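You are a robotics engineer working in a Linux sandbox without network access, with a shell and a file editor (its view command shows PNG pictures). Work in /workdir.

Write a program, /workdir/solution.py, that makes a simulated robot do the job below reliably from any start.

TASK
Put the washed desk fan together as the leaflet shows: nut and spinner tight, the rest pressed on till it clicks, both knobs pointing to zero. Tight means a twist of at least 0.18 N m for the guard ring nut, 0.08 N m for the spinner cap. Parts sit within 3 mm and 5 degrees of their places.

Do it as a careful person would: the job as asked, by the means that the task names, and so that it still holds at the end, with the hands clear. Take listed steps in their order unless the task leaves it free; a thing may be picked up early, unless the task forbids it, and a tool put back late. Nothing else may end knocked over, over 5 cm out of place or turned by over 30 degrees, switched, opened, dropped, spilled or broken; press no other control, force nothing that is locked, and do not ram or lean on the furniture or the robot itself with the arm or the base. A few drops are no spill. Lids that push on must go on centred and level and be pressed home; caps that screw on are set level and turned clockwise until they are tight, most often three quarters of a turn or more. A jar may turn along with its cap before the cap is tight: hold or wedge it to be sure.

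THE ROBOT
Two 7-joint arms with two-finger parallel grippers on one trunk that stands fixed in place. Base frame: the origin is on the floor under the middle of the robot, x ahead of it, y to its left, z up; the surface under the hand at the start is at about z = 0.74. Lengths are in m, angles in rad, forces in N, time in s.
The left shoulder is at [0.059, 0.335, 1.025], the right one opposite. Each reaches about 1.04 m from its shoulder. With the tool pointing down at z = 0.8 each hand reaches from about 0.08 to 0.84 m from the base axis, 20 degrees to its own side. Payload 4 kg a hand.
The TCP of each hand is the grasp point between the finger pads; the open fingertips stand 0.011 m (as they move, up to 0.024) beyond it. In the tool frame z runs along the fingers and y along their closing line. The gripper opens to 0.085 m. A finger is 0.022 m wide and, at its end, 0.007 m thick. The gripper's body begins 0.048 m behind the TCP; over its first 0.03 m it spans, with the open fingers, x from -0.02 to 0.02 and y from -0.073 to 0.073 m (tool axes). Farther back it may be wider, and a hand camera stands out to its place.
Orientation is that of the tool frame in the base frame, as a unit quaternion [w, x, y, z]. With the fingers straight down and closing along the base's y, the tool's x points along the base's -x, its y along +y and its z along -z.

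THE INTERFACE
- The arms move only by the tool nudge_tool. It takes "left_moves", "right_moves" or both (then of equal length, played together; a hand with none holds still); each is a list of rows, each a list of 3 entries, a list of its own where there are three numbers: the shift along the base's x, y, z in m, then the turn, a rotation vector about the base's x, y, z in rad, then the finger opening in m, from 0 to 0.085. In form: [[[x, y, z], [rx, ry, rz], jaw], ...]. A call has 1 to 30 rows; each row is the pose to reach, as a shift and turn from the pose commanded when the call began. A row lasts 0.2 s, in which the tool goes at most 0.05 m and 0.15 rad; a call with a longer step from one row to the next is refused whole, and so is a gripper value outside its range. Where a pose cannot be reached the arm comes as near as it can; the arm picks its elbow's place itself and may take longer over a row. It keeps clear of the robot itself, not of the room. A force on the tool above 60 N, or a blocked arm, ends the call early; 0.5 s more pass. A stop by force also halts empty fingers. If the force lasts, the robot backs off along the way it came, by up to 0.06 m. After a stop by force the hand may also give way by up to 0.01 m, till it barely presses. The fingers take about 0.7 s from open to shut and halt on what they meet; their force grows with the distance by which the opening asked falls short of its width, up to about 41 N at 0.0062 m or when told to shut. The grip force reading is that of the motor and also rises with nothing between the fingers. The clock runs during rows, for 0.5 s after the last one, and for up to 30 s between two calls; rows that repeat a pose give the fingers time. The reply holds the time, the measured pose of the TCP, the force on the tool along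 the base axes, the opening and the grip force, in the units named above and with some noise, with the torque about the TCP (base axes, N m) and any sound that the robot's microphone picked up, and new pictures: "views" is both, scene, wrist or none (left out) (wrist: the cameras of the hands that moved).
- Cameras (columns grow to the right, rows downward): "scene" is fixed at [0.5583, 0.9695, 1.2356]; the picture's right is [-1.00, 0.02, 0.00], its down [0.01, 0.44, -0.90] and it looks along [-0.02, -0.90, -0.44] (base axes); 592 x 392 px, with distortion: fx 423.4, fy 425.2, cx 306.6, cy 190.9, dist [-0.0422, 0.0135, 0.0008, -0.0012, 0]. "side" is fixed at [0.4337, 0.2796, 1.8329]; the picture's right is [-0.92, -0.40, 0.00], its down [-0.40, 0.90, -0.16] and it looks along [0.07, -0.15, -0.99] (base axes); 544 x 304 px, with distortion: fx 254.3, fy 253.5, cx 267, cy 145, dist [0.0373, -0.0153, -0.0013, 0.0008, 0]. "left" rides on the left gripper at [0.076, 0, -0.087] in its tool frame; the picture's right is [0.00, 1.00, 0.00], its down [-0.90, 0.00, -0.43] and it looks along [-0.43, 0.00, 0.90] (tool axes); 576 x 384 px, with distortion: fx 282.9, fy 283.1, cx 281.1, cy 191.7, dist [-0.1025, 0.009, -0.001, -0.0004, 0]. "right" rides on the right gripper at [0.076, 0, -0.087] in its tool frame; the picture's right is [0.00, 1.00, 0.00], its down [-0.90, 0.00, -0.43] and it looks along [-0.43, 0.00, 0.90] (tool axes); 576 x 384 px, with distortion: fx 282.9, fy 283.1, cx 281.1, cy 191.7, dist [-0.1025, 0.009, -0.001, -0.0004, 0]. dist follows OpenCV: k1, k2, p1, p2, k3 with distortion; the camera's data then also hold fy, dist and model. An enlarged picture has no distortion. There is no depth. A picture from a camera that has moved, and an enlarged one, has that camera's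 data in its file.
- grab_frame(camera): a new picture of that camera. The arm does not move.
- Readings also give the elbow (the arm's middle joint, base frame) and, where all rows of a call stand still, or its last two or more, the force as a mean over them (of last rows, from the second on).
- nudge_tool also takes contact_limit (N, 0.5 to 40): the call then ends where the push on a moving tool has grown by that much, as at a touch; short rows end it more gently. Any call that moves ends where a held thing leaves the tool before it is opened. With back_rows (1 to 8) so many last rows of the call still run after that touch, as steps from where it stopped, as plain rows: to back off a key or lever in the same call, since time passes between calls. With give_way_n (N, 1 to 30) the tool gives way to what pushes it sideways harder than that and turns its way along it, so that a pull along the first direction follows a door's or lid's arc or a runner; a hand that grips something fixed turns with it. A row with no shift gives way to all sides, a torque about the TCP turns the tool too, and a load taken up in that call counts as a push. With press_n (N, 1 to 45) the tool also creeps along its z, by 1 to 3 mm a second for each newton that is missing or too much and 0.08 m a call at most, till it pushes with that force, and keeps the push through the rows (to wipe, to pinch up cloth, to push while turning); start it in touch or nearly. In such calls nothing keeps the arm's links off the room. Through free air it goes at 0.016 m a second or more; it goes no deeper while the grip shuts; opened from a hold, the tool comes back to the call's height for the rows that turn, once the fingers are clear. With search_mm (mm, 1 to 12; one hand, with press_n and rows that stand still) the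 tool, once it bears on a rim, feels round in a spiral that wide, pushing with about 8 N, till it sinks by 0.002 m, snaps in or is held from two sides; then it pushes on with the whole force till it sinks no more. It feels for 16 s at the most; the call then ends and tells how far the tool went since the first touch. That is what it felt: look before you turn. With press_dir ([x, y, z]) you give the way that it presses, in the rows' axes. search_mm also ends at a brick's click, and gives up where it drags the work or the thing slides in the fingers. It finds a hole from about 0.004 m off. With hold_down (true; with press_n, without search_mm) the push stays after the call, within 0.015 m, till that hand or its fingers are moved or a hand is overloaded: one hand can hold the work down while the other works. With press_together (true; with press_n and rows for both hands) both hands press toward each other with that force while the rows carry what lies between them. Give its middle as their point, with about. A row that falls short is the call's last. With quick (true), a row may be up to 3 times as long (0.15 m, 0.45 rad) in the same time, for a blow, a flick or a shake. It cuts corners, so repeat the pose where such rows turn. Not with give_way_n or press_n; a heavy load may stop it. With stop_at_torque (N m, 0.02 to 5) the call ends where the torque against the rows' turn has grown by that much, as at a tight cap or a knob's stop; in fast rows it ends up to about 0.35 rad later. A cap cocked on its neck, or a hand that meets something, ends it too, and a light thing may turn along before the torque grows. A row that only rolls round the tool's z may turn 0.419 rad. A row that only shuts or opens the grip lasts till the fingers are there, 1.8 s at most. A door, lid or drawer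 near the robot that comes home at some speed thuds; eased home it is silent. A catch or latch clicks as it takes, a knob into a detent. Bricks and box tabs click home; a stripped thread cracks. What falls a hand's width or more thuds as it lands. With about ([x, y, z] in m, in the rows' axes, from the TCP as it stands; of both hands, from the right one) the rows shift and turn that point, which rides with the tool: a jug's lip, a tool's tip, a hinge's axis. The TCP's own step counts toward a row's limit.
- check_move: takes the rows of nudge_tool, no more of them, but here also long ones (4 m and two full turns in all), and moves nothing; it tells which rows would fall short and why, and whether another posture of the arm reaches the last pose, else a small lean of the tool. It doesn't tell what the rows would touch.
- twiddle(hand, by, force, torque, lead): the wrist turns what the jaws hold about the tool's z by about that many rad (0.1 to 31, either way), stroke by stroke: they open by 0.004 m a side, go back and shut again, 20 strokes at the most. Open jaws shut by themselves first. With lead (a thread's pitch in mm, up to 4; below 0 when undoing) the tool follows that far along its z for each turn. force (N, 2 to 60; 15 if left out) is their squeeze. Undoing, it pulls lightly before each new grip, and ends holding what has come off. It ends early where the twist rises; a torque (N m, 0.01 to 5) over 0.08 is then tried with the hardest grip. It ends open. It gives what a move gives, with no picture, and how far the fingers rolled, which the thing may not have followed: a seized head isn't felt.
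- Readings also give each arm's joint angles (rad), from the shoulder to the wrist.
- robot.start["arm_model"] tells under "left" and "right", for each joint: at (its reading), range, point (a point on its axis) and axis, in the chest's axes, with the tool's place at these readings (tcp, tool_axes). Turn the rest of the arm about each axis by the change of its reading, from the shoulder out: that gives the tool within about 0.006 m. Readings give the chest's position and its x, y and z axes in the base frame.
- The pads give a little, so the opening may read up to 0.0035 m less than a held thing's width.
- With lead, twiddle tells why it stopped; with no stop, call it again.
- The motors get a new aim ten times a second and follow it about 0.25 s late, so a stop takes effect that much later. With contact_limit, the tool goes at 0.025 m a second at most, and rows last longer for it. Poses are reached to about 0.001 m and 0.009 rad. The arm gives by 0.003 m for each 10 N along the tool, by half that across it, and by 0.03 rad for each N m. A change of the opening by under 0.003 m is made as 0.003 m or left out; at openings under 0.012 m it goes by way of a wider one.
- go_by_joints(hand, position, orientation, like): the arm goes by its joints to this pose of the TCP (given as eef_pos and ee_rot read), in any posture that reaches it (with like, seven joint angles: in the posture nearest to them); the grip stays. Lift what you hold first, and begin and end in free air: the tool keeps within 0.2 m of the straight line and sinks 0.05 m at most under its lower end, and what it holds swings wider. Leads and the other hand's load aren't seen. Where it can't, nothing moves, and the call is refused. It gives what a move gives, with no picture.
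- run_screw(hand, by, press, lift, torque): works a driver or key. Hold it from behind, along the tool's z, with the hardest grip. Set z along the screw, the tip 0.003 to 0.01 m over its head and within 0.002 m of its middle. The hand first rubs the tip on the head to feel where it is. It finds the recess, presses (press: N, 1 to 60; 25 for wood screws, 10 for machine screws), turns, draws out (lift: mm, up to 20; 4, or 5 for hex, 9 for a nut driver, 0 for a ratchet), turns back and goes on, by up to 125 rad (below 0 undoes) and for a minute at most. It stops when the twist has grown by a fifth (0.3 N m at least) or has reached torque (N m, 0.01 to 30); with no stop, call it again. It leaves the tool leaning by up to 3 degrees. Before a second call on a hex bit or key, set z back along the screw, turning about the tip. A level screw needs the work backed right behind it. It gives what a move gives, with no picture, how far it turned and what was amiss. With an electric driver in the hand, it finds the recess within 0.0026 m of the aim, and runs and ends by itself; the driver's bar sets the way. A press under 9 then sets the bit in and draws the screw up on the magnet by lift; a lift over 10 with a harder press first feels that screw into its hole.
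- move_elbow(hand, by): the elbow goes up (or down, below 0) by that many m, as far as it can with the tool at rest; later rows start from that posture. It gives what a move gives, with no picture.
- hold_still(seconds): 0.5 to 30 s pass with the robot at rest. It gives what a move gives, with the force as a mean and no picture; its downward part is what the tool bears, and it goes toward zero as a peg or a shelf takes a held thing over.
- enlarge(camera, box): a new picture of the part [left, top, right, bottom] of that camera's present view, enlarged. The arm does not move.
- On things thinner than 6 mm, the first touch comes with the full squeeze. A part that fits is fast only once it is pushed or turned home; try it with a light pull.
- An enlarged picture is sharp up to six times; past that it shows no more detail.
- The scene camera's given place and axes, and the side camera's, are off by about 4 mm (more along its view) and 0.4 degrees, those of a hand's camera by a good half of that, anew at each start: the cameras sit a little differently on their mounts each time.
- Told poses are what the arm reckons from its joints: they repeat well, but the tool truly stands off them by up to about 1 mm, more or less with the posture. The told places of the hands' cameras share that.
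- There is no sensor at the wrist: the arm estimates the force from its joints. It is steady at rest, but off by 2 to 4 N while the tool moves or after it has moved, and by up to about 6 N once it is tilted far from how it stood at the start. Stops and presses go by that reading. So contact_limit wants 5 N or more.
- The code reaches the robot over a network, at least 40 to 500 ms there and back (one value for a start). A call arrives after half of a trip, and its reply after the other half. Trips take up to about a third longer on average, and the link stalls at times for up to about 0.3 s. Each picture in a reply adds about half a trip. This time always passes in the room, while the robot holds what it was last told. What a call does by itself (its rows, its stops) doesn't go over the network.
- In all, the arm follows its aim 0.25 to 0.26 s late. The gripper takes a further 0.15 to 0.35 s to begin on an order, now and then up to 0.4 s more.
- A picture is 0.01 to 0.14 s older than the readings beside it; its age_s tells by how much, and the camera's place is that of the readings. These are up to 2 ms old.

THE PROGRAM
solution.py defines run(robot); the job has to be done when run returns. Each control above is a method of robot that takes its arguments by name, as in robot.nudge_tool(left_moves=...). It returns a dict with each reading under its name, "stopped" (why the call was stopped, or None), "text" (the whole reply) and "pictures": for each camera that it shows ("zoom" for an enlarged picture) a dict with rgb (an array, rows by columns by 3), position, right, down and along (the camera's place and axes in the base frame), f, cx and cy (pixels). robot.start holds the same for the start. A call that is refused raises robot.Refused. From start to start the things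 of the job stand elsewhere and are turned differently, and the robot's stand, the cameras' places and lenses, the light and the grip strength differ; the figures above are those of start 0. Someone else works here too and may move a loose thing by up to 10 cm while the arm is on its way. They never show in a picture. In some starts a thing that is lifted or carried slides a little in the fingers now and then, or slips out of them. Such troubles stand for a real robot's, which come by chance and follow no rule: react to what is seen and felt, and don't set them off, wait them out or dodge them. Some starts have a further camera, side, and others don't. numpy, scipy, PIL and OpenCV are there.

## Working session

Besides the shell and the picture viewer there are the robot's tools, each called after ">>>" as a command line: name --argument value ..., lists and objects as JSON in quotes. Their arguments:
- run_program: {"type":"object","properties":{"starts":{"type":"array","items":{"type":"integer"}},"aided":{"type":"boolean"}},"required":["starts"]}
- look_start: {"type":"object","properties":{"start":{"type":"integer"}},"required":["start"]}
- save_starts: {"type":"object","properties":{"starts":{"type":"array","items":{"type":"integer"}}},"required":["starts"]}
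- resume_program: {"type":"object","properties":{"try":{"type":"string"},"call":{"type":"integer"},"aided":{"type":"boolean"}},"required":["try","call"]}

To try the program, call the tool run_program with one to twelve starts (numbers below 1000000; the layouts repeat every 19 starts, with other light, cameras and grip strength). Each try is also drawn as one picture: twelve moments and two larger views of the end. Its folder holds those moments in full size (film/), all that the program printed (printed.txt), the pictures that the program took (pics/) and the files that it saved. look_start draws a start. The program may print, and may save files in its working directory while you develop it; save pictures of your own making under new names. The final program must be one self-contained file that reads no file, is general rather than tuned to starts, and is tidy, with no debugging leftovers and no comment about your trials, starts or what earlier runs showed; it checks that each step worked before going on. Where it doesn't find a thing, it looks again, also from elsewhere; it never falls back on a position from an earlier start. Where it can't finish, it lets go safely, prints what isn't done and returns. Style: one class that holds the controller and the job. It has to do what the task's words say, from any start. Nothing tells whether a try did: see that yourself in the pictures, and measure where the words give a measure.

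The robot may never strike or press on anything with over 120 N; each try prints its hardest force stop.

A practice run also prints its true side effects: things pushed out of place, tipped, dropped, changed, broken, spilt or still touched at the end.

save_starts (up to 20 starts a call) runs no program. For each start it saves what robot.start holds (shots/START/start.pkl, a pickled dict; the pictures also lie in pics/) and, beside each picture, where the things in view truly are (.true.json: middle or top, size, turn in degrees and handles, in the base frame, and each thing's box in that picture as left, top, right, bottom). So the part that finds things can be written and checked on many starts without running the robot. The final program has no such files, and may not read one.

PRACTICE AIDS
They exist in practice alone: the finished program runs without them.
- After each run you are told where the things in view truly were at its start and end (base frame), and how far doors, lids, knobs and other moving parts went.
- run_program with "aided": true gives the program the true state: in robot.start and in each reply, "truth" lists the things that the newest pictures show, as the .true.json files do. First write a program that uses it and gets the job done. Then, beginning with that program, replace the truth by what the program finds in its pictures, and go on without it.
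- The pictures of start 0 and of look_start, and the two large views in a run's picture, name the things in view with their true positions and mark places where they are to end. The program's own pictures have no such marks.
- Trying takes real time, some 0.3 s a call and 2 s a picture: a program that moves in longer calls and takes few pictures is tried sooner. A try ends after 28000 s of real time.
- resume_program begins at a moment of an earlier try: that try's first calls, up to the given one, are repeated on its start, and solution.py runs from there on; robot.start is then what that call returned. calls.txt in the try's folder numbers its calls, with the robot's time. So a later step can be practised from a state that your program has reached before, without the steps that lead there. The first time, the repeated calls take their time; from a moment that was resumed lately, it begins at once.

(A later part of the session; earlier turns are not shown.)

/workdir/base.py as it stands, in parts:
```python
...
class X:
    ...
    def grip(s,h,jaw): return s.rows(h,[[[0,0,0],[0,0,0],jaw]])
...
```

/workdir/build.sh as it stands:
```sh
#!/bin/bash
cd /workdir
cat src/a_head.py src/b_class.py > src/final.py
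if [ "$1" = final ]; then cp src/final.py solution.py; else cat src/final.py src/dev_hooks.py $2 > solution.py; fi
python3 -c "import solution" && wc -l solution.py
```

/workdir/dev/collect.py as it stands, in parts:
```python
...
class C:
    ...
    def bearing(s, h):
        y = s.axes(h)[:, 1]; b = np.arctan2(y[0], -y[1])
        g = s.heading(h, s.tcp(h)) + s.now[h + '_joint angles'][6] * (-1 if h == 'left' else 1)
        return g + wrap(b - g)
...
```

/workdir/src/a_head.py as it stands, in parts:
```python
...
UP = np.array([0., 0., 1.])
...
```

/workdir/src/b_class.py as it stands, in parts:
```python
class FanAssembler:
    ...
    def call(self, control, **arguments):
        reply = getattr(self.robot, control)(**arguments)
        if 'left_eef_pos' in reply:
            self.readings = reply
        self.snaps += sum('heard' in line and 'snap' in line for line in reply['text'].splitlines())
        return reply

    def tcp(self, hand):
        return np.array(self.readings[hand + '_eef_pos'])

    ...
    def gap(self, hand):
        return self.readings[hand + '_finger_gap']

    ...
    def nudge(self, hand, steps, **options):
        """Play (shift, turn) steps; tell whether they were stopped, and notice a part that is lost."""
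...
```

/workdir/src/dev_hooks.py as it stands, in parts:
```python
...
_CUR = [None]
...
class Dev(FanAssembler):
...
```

```bash
cd /workdir && cut -c1-220 runs/011_start8/printed.txt | head -70; echo; cut -c1-220 runs/010_start8/printed.txt | head -70; grep -il crack runs/*/printed.txt
```

```text
('part', -92.0, [0.92, 0.936], 'base', -97.0, 'rotor', -158.0)
undo t 597.1 p [0.5699 0.0291 0.9496] F [0.9, 0.6, -0.4] T [-0.08, 0.08, 0.13] gap 0.0405 g 0.2 q7 0.335 stop None ['fingers rolled: -1.501', 'strokes: 3']
('part', -7.0, [0.921, 0.937], 'base', -97.0, 'rotor', -158.0)
tq 0.04 1.1 the twist at the wrist rose to the torque asked for ('part', -78.0, [0.92, 0.936], 'base', -97.0, 'rotor', -158.0)
tq 0.06 0.0 the twist at the wrist rose to the torque asked for ('part', -80.0, [0.92, 0.936], 'base', -97.0, 'rotor', -158.0)
tq 0.08 0.035 the twist at the wrist rose to the torque asked for ('part', -84.0, [0.92, 0.936], 'base', -97.0, 'rotor', -158.0)
tq 0.1 0.017 the twist at the wrist rose to the torque asked for ('part', -87.0, [0.92, 0.936], 'base', -97.0, 'rotor', -158.0)
tq 0.12 0.035 the twist at the wrist rose to the torque asked for ('part', -90.0, [0.92, 0.936], 'base', -97.0, 'rotor', -158.0)
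tq 0.14 0.035 the twist at the wrist rose to the torque asked for ('part', -92.0, [0.92, 0.936], 'base', -97.0, 'rotor', -158.0)
tq 0.17 0.035 the twist at the wrist rose to the torque asked for ('part', -96.0, [0.92, 0.936], 'base', -100.0, 'rotor', -161.0)
tq 0.2 0.035 the twist at the wrist rose to the torque asked for ('part', -101.0, [0.92, 0.936], 'base', -106.0, 'rotor', -166.0)
tq 0.25 0.035 the twist at the wrist rose to the torque asked for ('part', -107.0, [0.92, 0.936], 'base', -114.0, 'rotor', -174.0)
tq 0.3 0.035 the twist at the wrist rose to the torque asked for ('part', -115.0, [0.92, 0.936], 'base', -123.0, 'rotor', 177.0)
tq 0.35 0.14 the twist at the wrist rose to the torque asked for ('part', -126.0, [0.92, 0.936], 'base', -132.0, 'rotor', 168.0)
tq 0.45 1.379 the twist at the wrist rose to the torque asked for ('part', -173.0, [0.92, 0.936], 'base', -178.0, 'rotor', 123.0)
[0.01, 0.18, 0.38] [0.5679 0.0321 0.9491] -2.655 ('part', -175.0, [0.92, 0.936], 'base', -178.0, 'rotor', 123.0)
[-0.24, 0.23, 0.32] [0.5687 0.0326 0.9477] -2.901 ('part', -175.0, [0.92, 0.936], 'base', -178.0, 'rotor', 123.0)
[0.13, 0.37, 0.65] [0.569  0.0325 0.9464] -3.067 ('part', -175.0, [0.92, 0.936], 'base', -178.0, 'rotor', 123.0)
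[0.08, 0.27, 0.46] [0.5684 0.0319 0.9453] -3.068 ('part', -175.0, [0.92, 0.936], 'base', -178.0, 'rotor', 123.0)
[-0.08, 0.32, 0.31] [0.5682 0.0319 0.9452] -3.067 ('part', -175.0, [0.92, 0.936], 'base', -178.0, 'rotor', 123.0)
[-0.25, 0.27, 0.26] [0.5681 0.032  0.9452] -3.058 ('part', -175.0, [0.92, 0.936], 'base', -178.0, 'rotor', 123.0)
[-0.19, 0.26, 0.25] [0.5681 0.032  0.9452] -3.058 ('part', -175.0, [0.92, 0.936], 'base', -178.0, 'rotor', 123.0)
[-0.33, 0.19, 0.19] [0.568  0.032  0.9452] -3.06 ('part', -175.0, [0.92, 0.936], 'base', -178.0, 'rotor', 123.0)

('part', -56.0, [0.874, 0.888], 'base', -93.0, 'rear', 92.0)
t_ee_rot: [-0.003, 0.15, 0.989, 0.0]
right_force: [-0.4, -1.0, 0.9]
right_mean force: [-0.41, -1.0, 0.94]
right_wrist_torque: [0.3, 0.01, 0.0]
right_finger_gap: 0.0852
right_grasp_force: 0.1
right_joint angles: [-0.6, 0.124, -0.775, 1.592, 0.084, 1.466, 2.662]
right_elbow: [0.095, -0.363, 1.443]
chest position: [-0.0001, -0.0, 1.0249]
chest axes: [[1.0, 0.0, 0.0], [0.0, 1.0, 0.0], [0.0, 0.0, 1.0]]
 t 350.0 p [0.5716 0.0279 0.8984] F [0.2, 0.2, 0.0] T [0.01, -0.06, -0.06] gap 0.0668 g 0.0 q7 0.194 stop None []
 t 351.9 p [0.5717 0.0278 0.8988] F [0.3, 0.4, 0.3] T [0.02, -0.05, -0.05] gap 0.0452 g 38.0 q7 0.195 stop None []
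tq 0.05 turned -0.048 stopped in row 3 (left hand): the torque grew by the amount asked; the commanded pose is n [-0.01, -0.23, 0.02] [-0.6, 0.8, 0.6] 0.0449 ('part', -59.0, [0.873, 0.888], 'base', -93.0, 'rear', 92.0)
    open [-0.17, -0.23, 0.06] [0.5716 0.0277 0.8987] ('part', -59.0, [0.874, 0.888], 'base', -93.0, 'rear', 92.0)
tq 0.05 turned -0.017 stopped in row 2 (left hand): the torque grew by the amount asked; the commanded pose is n [-0.11, -0.11, 0.05] [0.8, 1.6, 1.3] 0.0444 ('part', -60.0, [0.873, 0.888], 'base', -93.0, 'rear', 92.0)
    open [-0.12, -0.1, 0.14] [0.5716 0.0276 0.8991] ('part', -60.0, [0.873, 0.887], 'base', -93.0, 'rear', 92.0)
tq 0.1 turned -0.996 stopped in row 18 (left hand): the torque grew by the amount asked; the commanded pose is  [0.1, -0.17, 0.09] [0.7, 1.2, 1.5] 0.0444 ('part', -117.0, [0.873, 0.887], 'base', -93.0, 'rear', 92.0)
    open [0.0, -0.11, -0.12] [0.5715 0.0277 0.8988] ('part', -117.0, [0.873, 0.887], 'base', -93.0, 'rear', 92.0)
tq 0.1 turned -0.183 stopped in row 5 (left hand): the torque grew by the amount asked; the commanded pose is n [0.05, 0.14, 0.05] [0.7, 1.3, 1.1] 0.0449 ('part', -128.0, [0.873, 0.887], 'base', -93.0, 'rear', 92.0)
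    open [0.12, -0.1, 0.15] [0.5721 0.0281 0.8984] ('part', -128.0, [0.873, 0.887], 'base', -93.0, 'rear', 92.0)
tq 0.15 turned -1.794 None [0.08, 0.16, 0.05] [-5.8, 3.0, 16.9] 0.0456 ('part', 130.0, [0.873, 0.887], 'base', -93.0, 'rear', 92.0)
    open [-0.01, -0.11, 0.07] [0.5738 0.027  0.8928] ('part', 130.0, [0.873, 0.887], 'base', -93.0, 'rear', 179.0)
tq 0.2 turned -0.33 stopped in row 7 (left hand): the torque grew by the amount asked; the commanded pose is n [0.44, -0.68, -0.04] [-2.1, 0.5, 1.0] 0.0456 ('part', 111.0, [0.873, 0.887], 'base', -93.0, 'rear', 179.0)
    open [-0.13, -0.02, -0.05] [0.5731 0.0254 0.8955] ('part', 111.0, [0.873, 0.887], 'base', -93.0, 'rear', 179.0)
tq 0.25 turned -0.082 stopped in row 3 (left hand): the torque grew by the amount asked; the commanded pose is n [-0.07, 0.25, -0.38] [2.0, 2.1, 2.0] 0.0456 ('part', 108.0, [0.873, 0.887], 'base', -93.0, 'rear', 179.0)
    open [0.13, -0.23, 0.07] [0.5732 0.0259 0.8948] ('part', 108.0, [0.873, 0.887], 'base', -93.0, 'rear', 179.0)
tq 0.3 turned -0.099 stopped in row 3 (left hand): the torque grew by the amount asked; the commanded pose is n [0.03, -0.23, -0.32] [1.1, 1.7, 1.0] 0.0461 ('part', 103.0, [0.873, 0.887], 'base', -93.0, 'rear', 179.0)
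    open [0.1, -0.02, 0.05] [0.5736 0.0258 0.8951] ('part', 103.0, [0.873, 0.887], 'base', -93.0, 'rear', 179.0)
tq 0.4 turned -0.116 stopped in row 3 (left hand): the torque grew by the amount asked; the commanded pose is n [0.25, -0.71, -0.1] [-0.9, 0.5, 1.5] 0.0461 ('part', 96.0, [0.873, 0.887], 'base', -92.0, 'rear', 179.0)
    open [-0.03, -0.07, 0.16] [0.5738 0.0256 0.896 ] ('part', 96.0, [0.873, 0.887], 'base', -92.0, 'rear', 179.0)
tq 0.5 turned -0.032 stopped in row 3 (left hand): the torque grew by the amount asked; the commanded pose is n [-0.23, 0.24, -0.05] [-0.2, 1.4, 0.7] 0.0452 ('part', 92.0, [0.873, 0.887], 'base', -92.0, 'rear', 179.0)
    open [-0.09, -0.14, 0.02] [0.5734 0.0252 0.8959] ('part', 93.0, [0.873, 0.887], 'base', -92.0, 'rear', 179.0)
tq 0.7 turned -0.059 stopped in row 3 (left hand): the torque grew by the amount asked; the commanded pose is n [-0.16, -0.43, 0.12] [0.8, 0.8, 0.6] 0.0449 ('part', 89.0, [0.873, 0.887], 'base', -92.0, 'rear', 180.0)
    open [-0.07, -0.14, -0.02] [0.574  0.0253 0.8965] ('part', 89.0, [0.873, 0.887], 'base', -92.0, 'rear', 180.0)
tq 1.0 turned -1.126 stopped in row 20 (left hand): the torque grew by the amount asked; the commanded pose is  [-0.25, -0.48, -0.16] [0.5, 2.4, 1.2] 0.0449 ('part', 28.0, [0.873, 0.887], 'base', -98.0, 'rear', 173.0)
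    open [-0.07, -0.43, 0.08] [0.5767 0.0257 0.8955] ('part', 29.0, [0.873, 0.887], 'base', -98.0, 'rear', 173.0)
```

```bash
cd /workdir && cut -c1-200 runs/009_start8/printed.txt | tail -75
```

```text
twiddle t 500.6 p [0.5701 0.0298 0.9502] F [0.5, -0.5, 0.8] T [0.4, 0.05, -0.07] gap 0.0417 g 0.1 q7 -1.817 stop None ['fingers rolled: 6.004', 'strokes: 3']
   TRUE spinner cap {'centre': [0.57, 0.03, 0.93], 'yaw': -79.0, 'tilt': 0, 'foot_top_z': [0.922, 0.938]}
   TRUE desk fan base {'centre': [0.54, 0.033, 0.835], 'yaw': -97.0, 'tilt': 0, 'foot_top_z': [0.74, 0.93]}
   TRUE fan rotor {'centre': [0.57, 0.03, 0.906], 'yaw': -158.0, 'tilt': 0, 'foot_top_z': [0.892, 0.92]}
twiddle t 533.0 p [0.5702 0.0294 0.9494] F [2.4, -0.7, 0.9] T [-0.01, 0.29, 0.21] gap 0.0417 g 0.1 q7 -1.538 stop None ['fingers rolled: 6.004', 'strokes: 3']
   TRUE spinner cap {'centre': [0.57, 0.03, 0.929], 'yaw': -63.0, 'tilt': 0, 'foot_top_z': [0.921, 0.937]}
   TRUE desk fan base {'centre': [0.54, 0.033, 0.835], 'yaw': -97.0, 'tilt': 0, 'foot_top_z': [0.74, 0.93]}
   TRUE fan rotor {'centre': [0.57, 0.03, 0.906], 'yaw': -158.0, 'tilt': 0, 'foot_top_z': [0.892, 0.92]}
twiddle t 565.6 p [0.57   0.0295 0.949 ] F [2.9, 0.0, 0.4] T [0.05, 0.5, 0.09] gap 0.0417 g 0.1 q7 -1.276 stop None ['fingers rolled: 6.004', 'strokes: 3']
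   TRUE spinner cap {'centre': [0.57, 0.03, 0.928], 'yaw': -48.0, 'tilt': 0, 'foot_top_z': [0.92, 0.936]}
   TRUE desk fan base {'centre': [0.541, 0.033, 0.835], 'yaw': -97.0, 'tilt': 0, 'foot_top_z': [0.74, 0.93]}
   TRUE fan rotor {'centre': [0.57, 0.03, 0.906], 'yaw': -158.0, 'tilt': 0, 'foot_top_z': [0.892, 0.92]}
twiddle t 580.2 p [0.5698 0.0295 0.9492] F [0.1, -0.2, -0.7] T [-0.07, 0.08, -0.06] gap 0.0417 g 0.0 q7 -1.018 stop the twist at the wrist rose to the torque asked for ['fingers rolled: 0.541', 'strok
   TRUE spinner cap {'centre': [0.57, 0.03, 0.928], 'yaw': -92.0, 'tilt': 0, 'foot_top_z': [0.92, 0.936]}
   TRUE desk fan base {'centre': [0.541, 0.033, 0.835], 'yaw': -97.0, 'tilt': 0, 'foot_top_z': [0.74, 0.93]}
   TRUE fan rotor {'centre': [0.57, 0.03, 0.906], 'yaw': -158.0, 'tilt': 0, 'foot_top_z': [0.892, 0.92]}
spin_side {'position': array([0.3353, 0.9176, 1.2077]), 'right': array([-0.96  , -0.2801,  0.    ]), 'down': array([-0.1132,  0.3882, -0.9146]), 'along': array([ 0.2562, -0.878 , -0.4043]), 'f': 2713.
gripped t 593.0 p [ 0.5904 -0.2682  0.8114] F [3.6, -0.3, 1.8] T [0.16, 0.53, 0.19] gap 0.0479 g 37.7 q7 1.246 stop None []
lifted t 595.6 p [ 0.5905 -0.2671  1.0002] F [0.6, -0.8, -1.8] T [0.0, 0.04, 0.22] gap 0.0479 g 37.4 q7 1.309 stop None []
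   TRUE front fan guard {'centre': [0.59, -0.266, 0.96], 'yaw': -93.0, 'tilt': 0, 'foot_top_z': [0.932, 0.988]}
bottom at rim top 0.974138695308908
front_side {'position': array([0.3353, 0.9176, 1.2077]), 'right': array([-0.96  , -0.2801,  0.    ]), 'down': array([-0.1132,  0.3882, -0.9146]), 'along': array([ 0.2562, -0.878 , -0.4043]), 'f': 2713
 probe t 602.5 p [0.5601 0.0172 0.9759] F [0.7, 1.7, -1.6] T [-0.04, 0.26, -0.01] gap 0.0479 g 37.3 q7 0.836 stop None []
 probe t 603.9 p [0.5606 0.0172 0.9751] F [0.9, 1.3, 1.4] T [-0.15, -0.04, -0.01] gap 0.0479 g 38.0 q7 0.833 stop None []
 probe t 605.3 p [0.5608 0.0182 0.9749] F [0.7, 2.4, 3.2] T [-0.16, -0.06, 0.01] gap 0.0479 g 38.0 q7 0.833 stop None []
 probe t 606.7 p [0.5606 0.0182 0.9749] F [0.0, 1.8, 5.7] T [-0.16, -0.04, 0.0] gap 0.0479 g 37.8 q7 0.833 stop None []
 probe t 608.1 p [0.5605 0.0183 0.9748] F [-0.5, 1.4, 8.4] T [-0.19, 0.0, -0.01] gap 0.0479 g 37.9 q7 0.833 stop None []
 probe t 609.5 p [0.5599 0.0193 0.9742] F [-1.0, 1.9, 10.9] T [-0.02, 0.05, -0.11] gap 0.0479 g 37.9 q7 0.831 stop None []
   *** heard: snap
 probe t 610.9 p [0.5602 0.0222 0.9711] F [3.5, 7.4, 9.0] T [-0.01, 0.38, -0.01] gap 0.0479 g 37.8 q7 0.834 stop None ['heard: snap']
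 probe t 612.3 p [0.5598 0.0222 0.9711] F [2.8, 6.9, 11.6] T [0.02, 0.35, 0.02] gap 0.0479 g 37.6 q7 0.834 stop None []
 probe t 613.7 p [0.56   0.022  0.9711] F [1.3, 5.3, 14.6] T [0.04, 0.42, 0.04] gap 0.0479 g 37.6 q7 0.834 stop None []
 probe t 615.1 p [0.5601 0.0219 0.9711] F [0.6, 4.9, 17.2] T [0.03, 0.48, 0.04] gap 0.0479 g 37.3 q7 0.836 stop None []
 probe t 616.5 p [0.5601 0.0219 0.9711] F [0.0, 4.5, 19.9] T [0.02, 0.5, 0.07] gap 0.0479 g 37.5 q7 0.836 stop None []
 probe t 617.9 p [0.56   0.0219 0.971 ] F [-0.5, 4.1, 22.4] T [0.03, 0.49, 0.07] gap 0.0479 g 37.7 q7 0.836 stop None []
   TRUE front fan guard {'centre': [0.56, 0.022, 0.931], 'yaw': -93.0, 'tilt': 4, 'foot_top_z': [0.898, 0.964]}
released t 619.9 p [0.5601 0.0219 0.971 ] F [1.7, 0.9, -0.1] T [-0.07, 0.33, -0.06] gap 0.06 g 0.0 q7 0.836 stop None []
SHORT 0.0176 t 620.7 p [0.5602 0.0172 0.983 ] F [2.3, 1.2, -0.3] T [-0.09, 0.5, 0.07] gap 0.06 g 0.0 q7 0.838 stop None []
   TRUE front fan guard {'centre': [0.559, 0.023, 0.931], 'yaw': -93.0, 'tilt': 4, 'foot_top_z': [0.897, 0.965]}
front_side2 {'position': array([0.3353, 0.9176, 1.2077]), 'right': array([-0.96  , -0.2801,  0.    ]), 'down': array([-0.1132,  0.3882, -0.9146]), 'along': array([ 0.2562, -0.878 , -0.4043]), 'f': 271
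STOP t 624.2 p [0.5612 0.0161 0.9838] F [2.0, 0.7, -0.2] T [-0.12, 0.31, 0.09] gap 0.0 g 30.7 q7 0.841 stop stopped in row 2 (right hand): the force on the tool changed by as much as was asked; the co
 t 624.2 p [0.5612 0.0161 0.9838] F [2.0, 0.7, -0.2] T [-0.12, 0.31, 0.09] gap 0.0 g 30.7 q7 0.841 stop stopped in row 2 (right hand): the force on the tool changed by as much as was asked; the comman
press 10 t 626.0 p [0.5614 0.0162 0.9836] F [-0.2, -1.9, 11.0] T [-0.34, 0.35, 0.06] gap 0.0 g 28.2 q7 0.838 stop None []
press 20 t 627.8 p [0.5617 0.0161 0.9836] F [-1.0, -2.3, 20.5] T [-0.46, 0.4, 0.19] gap 0.0 g 28.0 q7 0.834 stop None []
press 25 t 629.6 p [0.5614 0.0163 0.9835] F [-0.8, -3.6, 25.8] T [-0.55, 0.48, 0.16] gap 0.0 g 28.2 q7 0.833 stop None []
press 30 t 631.5 p [0.5617 0.0163 0.9835] F [-1.3, -4.3, 29.3] T [-0.55, 0.47, 0.14] gap 0.0 g 27.8 q7 0.833 stop None []
press 35 t 633.3 p [0.5615 0.0165 0.9835] F [-1.2, -3.8, 34.5] T [-0.56, 0.55, 0.16] gap 0.0 g 28.2 q7 0.831 stop None []
press 40 t 635.1 p [0.5622 0.0162 0.9834] F [-2.1, -5.2, 39.7] T [-0.74, 0.51, 0.04] gap 0.0 g 27.8 q7 0.827 stop None []
press 45 t 636.9 p [0.5622 0.0162 0.9834] F [-2.0, -5.4, 44.8] T [-0.78, 0.52, 0.07] gap 0.0 g 28.0 q7 0.824 stop None []
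SHORT 0.0354 t 637.7 p [0.5595 0.0177 0.9846] F [2.4, -0.3, -0.5] T [0.1, 0.45, 0.1] gap 0.0 g 30.5 q7 0.859 stop None []
   TRUE front fan guard {'centre': [0.559, 0.024, 0.931], 'yaw': -93.0, 'tilt': 4, 'foot_top_z': [0.897, 0.965]}
gripped t 650.9 p [0.4132 0.231  0.7745] F [0.0, 1.0, 1.4] T [-0.07, 0.03, -0.02] gap 0.0479 g 37.9 q7 0.906 stop None []
lifted t 653.5 p [0.4135 0.2307 0.9998] F [0.9, 0.2, 0.1] T [0.3, -0.05, -0.04] gap 0.0479 g 37.8 q7 1.171 stop None []
hub_side {'position': array([0.3353, 0.9176, 1.2077]), 'right': array([-0.96  , -0.2801,  0.    ]), 'down': array([-0.1132,  0.3882, -0.9146]), 'along': array([ 0.2562, -0.878 , -0.4043]), 'f': 2705.8
hub_hover {'position': array([ 0.559 , -0.0582,  1.0977]), 'right': array([-1.    ,  0.0004, -0.0027]), 'down': array([-0.0008,  0.9032,  0.4292]), 'along': array([ 0.0026,  0.4292, -0.9032]), 'f': 53
bottom at ring top 0.995638695308908
 probe t 659.5 p [0.5598 0.0183 0.996 ] F [0.6, 1.2, 1.7] T [-0.22, -0.08, 0.19] gap 0.0479 g 38.3 q7 0.836 stop None []
 probe t 660.9 p [0.5598 0.0183 0.994 ] F [0.3, 1.2, 0.4] T [-0.17, -0.08, 0.16] gap 0.0479 g 37.9 q7 0.834 stop None []
 probe t 662.3 p [0.56   0.0182 0.9917] F [0.2, 1.6, 1.2] T [-0.18, -0.08, 0.06] gap 0.0479 g 37.6 q7 0.834 stop None []
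 probe t 663.7 p [0.56   0.0181 0.9908] F [0.4, 1.0, 3.9] T [-0.07, -0.06, 0.1] gap 0.0479 g 37.2 q7 0.834 stop None []
 probe t 665.1 p [0.5601 0.018  0.9908] F [0.2, 1.5, 6.1] T [-0.13, -0.08, 0.09] gap 0.0479 g 38.3 q7 0.834 stop None []
 probe t 666.5 p [0.5605 0.018  0.9901] F [0.1, 1.8, 7.8] T [-0.09, -0.08, 0.15] gap 0.0479 g 38.2 q7 0.833 stop None []
 probe t 667.9 p [0.5606 0.0181 0.9896] F [0.2, 1.9, 9.1] T [-0.07, -0.23, 0.19] gap 0.0479 g 37.9 q7 0.831 stop None []
 probe t 669.3 p [0.5607 0.018  0.9896] F [-0.2, 2.0, 12.8] T [-0.01, -0.14, 0.18] gap 0.0479 g 37.9 q7 0.831 stop None []
   TRUE hub cover {'centre': [0.561, 0.018, 0.968], 'yaw': 87.0, 'tilt': 4, 'foot_top_z': [0.957, 0.979]}
released t 671.2 p [0.5607 0.0181 0.9895] F [0.0, 0.5, 1.2] T [0.04, -0.04, 0.11] gap 0.0604 g 0.0 q7 0.831 stop None []
STOP t 675.0 p [0.5603 0.0186 0.9959] F [0.7, 0.6, 1.3] T [-0.01, -0.13, -0.01] gap 0.0 g 30.9 q7 0.843 stop stopped in row 1 (left hand): the force on the tool changed by as much as was asked; the co
 t 675.0 p [0.5603 0.0186 0.9959] F [0.7, 0.6, 1.3] T [-0.01, -0.13, -0.01] gap 0.0 g 30.9 q7 0.843 stop stopped in row 1 (left hand): the force on the tool changed by as much as was asked; the comman
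press 10 t 676.8 p [0.5602 0.0173 0.9948] F [-0.8, 1.4, 9.4] T [-0.14, 0.01, -0.01] gap 0.0 g 27.9 q7 0.84 stop None []
   *** heard: snap
press 20 t 678.5 p [0.5604 0.0176 0.9941] F [0.8, 2.5, 19.7] T [-0.14, 0.3, -0.04] gap 0.0 g 28.1 q7 0.838 stop None ['heard: snap']
SHORT 0.0140 t 679.3 p [0.5581 0.0179 1.0061] F [0.9, 1.2, -0.1] T [0.07, 0.06, 0.14] gap 0.0 g 30.4 q7 0.846 stop None []
   TRUE hub cover {'centre': [0.559, 0.025, 0.961], 'yaw': 89.0, 'tilt': 4, 'foot_top_z': [0.95, 0.971]}
   TRUE front fan guard {'centre': [0.559, 0.024, 0.931], 'yaw': -93.0, 'tilt': 4, 'foot_top_z': [0.897, 0.965]}
end_side {'position': array([0.3353, 0.9176, 1.2077]), 'right': array([-0.96  , -0.2801,  0.    ]), 'down': array([-0.1132,  0.3882, -0.9146]), 'along': array([ 0.2562, -0.878 , -0.4043]), 'f': 2713.1
```

```bash
cd /workdir && cat > /tmp/x.py <<'EOF'

def run(robot):
    s = _CUR[0] = Dev(robot); hand='left'
    s.jaw[hand]=s.gap(hand)
    def tr(tag):
        s.call('grab_frame',camera='scene'); s.call('grab_frame',camera=hand)
        n,b=_TRUTH['guard ring nut'],_TRUTH['desk fan base']
        r=s.readings
        print(tag,s.tcp(hand),'brg %.1f'%np.degrees(s.bearing(hand)),'F',r[hand+'_force'],'Tz',r[hand+'_wrist_torque'][2],'gap',s.gap(hand),'nut',n['yaw'],'base',b['yaw'],'rel',n['yaw']-b['yaw'],b['centre'])
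    tr('start')
    s.grip(hand,0.); tr('grip')
    Z=np.zeros(3)
    s.nudge(hand,[(Z,Z)]*8,press_n=12); tr('press')
    for k in range(14):
        s.nudge(hand,[(Z,-.025*UP)]+[(Z,-.05*UP)]*4); tr('turn%d'%k)
    s.nudge(hand,[(.009*UP*k,Z) for k in (.3,.6,1,1,1)]); tr('relax')
    s.grip(hand,.06); tr('open')
    print('\n'.join(l for l in _LOG if '***' in l))
EOF
./build.sh x /tmp/x.py
```

```text
1163 solution.py
```

>>> resume_program --try "013_start8" --call 244 --aided true

```text
start 8: the program ran to its end; ended at 634 s after 56 calls; force stops 0; side effects: none; picture: runs/014_start8/film.png
truly, at the start (base frame, m): desk fan base middle [0.541, 0.031, 0.835], turned -94.0 degrees; rear fan guard middle [0.558, 0.387, 0.762], turned 91.0 degrees; fan rotor middle [0.455, -0.18, 0.758], turned -163.0 degrees; speed knob middle [0.41, 0.406, 0.752], turned 47.0 degrees; timer knob middle [0.509, 0.278, 0.752], turned -85.0 degrees; guard ring nut middle [0.593, 0.243, 0.751], turned 11.0 degrees; spinner cap middle [0.418, -0.296, 0.752], turned -93.0 degrees; front fan guard middle [0.591, -0.267, 0.771], turned -93.0 degrees; hub cover middle [0.414, 0.231, 0.753], turned 87.0 degrees; fan drying tray middle [0.532, -0.232, 0.745], turned -93.0 degrees; fan drying tray middle [0.522, 0.33, 0.745], turned -90.0 degrees
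truly, at the end (base frame, m): desk fan base middle [0.545, 0.034, 0.835], turned -95.0 degrees; rear fan guard middle [0.575, 0.031, 0.888], turned 47.0 degrees; fan rotor middle [0.455, -0.18, 0.758], turned -163.0 degrees; speed knob middle [0.485, 0.08, 0.779], turned -96.0 degrees; timer knob middle [0.478, 0.001, 0.779], turned -98.0 degrees; guard ring nut middle [0.575, 0.032, 0.88], turned 18.0 degrees; spinner cap middle [0.418, -0.296, 0.752], turned -93.0 degrees; front fan guard middle [0.591, -0.267, 0.771], turned -93.0 degrees; hub cover middle [0.414, 0.231, 0.753], turned 87.0 degrees; fan drying tray middle [0.532, -0.232, 0.745], turned -93.0 degrees; desk fan leaflet middle [0.867, 0.187, 0.873], turned -111.0 degrees; fan drying tray middle [0.522, 0.33, 0.745], turned -90.0 degrees
start [0.5729 0.0299 0.9001] brg -41.8 F [0.1, 1.3, 0.0] Tz -0.05 gap 0.0668 nut 32.0 base -96.0 rel 128.0 [0.543, 0.034, 0.835]
grip [0.573  0.0298 0.9002] brg -41.9 F [0.2, 0.5, 0.2] Tz -0.29 gap 0.0449 nut 32.0 base -96.0 rel 128.0 [0.543, 0.034, 0.835]
press [0.573  0.0299 0.9002] brg -41.9 F [-3.5, 3.9, 13.1] Tz -0.08 gap 0.0449 nut 32.0 base -96.0 rel 128.0 [0.543, 0.034, 0.835]
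turn0 [0.5732 0.0297 0.9   ] brg -43.7 F [-3.1, 3.2, 11.5] Tz 0.27 gap 0.0444 nut 31.0 base -96.0 rel 127.0 [0.543, 0.034, 0.835]
turn1 [0.5733 0.0296 0.8999] brg -46.4 F [-3.4, 3.3, 13.3] Tz 0.32 gap 0.0444 nut 29.0 base -96.0 rel 125.0 [0.543, 0.034, 0.835]
turn2 [0.5733 0.0294 0.8998] brg -49.5 F [-2.7, 2.2, 12.6] Tz 0.42 gap 0.0444 nut 26.0 base -96.0 rel 122.0 [0.543, 0.034, 0.835]
turn3 [0.5734 0.0292 0.8997] brg -52.1 F [-2.7, 3.1, 12.0] Tz 0.71 gap 0.0444 nut 24.0 base -96.0 rel 120.0 [0.543, 0.034, 0.835]
turn4 [0.5734 0.0292 0.8996] brg -54.9 F [-2.3, 3.0, 12.6] Tz 0.55 gap 0.0449 nut 22.0 base -96.0 rel 118.0 [0.543, 0.034, 0.835]
turn5 [0.5734 0.0291 0.8995] brg -57.4 F [-2.0, 2.2, 12.0] Tz 0.8 gap 0.0449 nut 20.0 base -96.0 rel 116.0 [0.543, 0.034, 0.835]
turn6 [0.5735 0.0289 0.8992] brg -60.3 F [-3.3, 1.5, 13.2] Tz 0.77 gap 0.0449 nut 18.0 base -96.0 rel 114.0 [0.543, 0.034, 0.835]
turn7 [0.5736 0.0282 0.8988] brg -62.9 F [-2.8, 1.9, 11.3] Tz 0.66 gap 0.0452 nut 18.0 base -96.0 rel 114.0 [0.543, 0.034, 0.835]
turn8 [0.5735 0.0281 0.8984] brg -66.3 F [-1.4, -1.2, 9.5] Tz 0.89 gap 0.0456 nut 18.0 base -96.0 rel 114.0 [0.543, 0.034, 0.835]
turn9 [0.5732 0.0284 0.898 ] brg -69.2 F [-0.5, 0.0, 8.3] Tz 0.94 gap 0.0461 nut 18.0 base -96.0 rel 114.0 [0.543, 0.034, 0.835]
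turn10 [0.573  0.0285 0.8977] brg -72.3 F [-0.5, -0.4, 8.9] Tz 0.56 gap 0.0461 nut 18.0 base -96.0 rel 114.0 [0.543, 0.034, 0.835]
turn11 [0.5732 0.0281 0.8973] brg -75.0 F [-0.9, 1.1, 8.0] Tz 0.54 gap 0.0461 nut 18.0 base -96.0 rel 114.0 [0.543, 0.034, 0.835]
turn12 [0.5731 0.0282 0.8969] brg -78.4 F [-1.4, -0.5, 7.1] Tz 0.54 gap 0.0456 nut 18.0 base -96.0 rel 114.0 [0.543, 0.034, 0.835]
turn13 [0.5732 0.0282 0.897 ] brg -81.4 F [-1.8, -0.1, 7.5] Tz 0.28 gap 0.0452 nut 18.0 base -96.0 rel 114.0 [0.543, 0.034, 0.835]
relax [0.574  0.0299 0.8975] brg -81.8 F [0.2, 1.2, -0.7] Tz 0.01 gap 0.0452 nut 18.0 base -96.0 rel 114.0 [0.544, 0.035, 0.836]
open [0.5735 0.0293 0.9012] brg -81.8 F [0.9, 0.6, 1.0] Tz 0.15 gap 0.06 nut 18.0 base -95.0 rel 113.0 [0.545, 0.034, 0.835]
```

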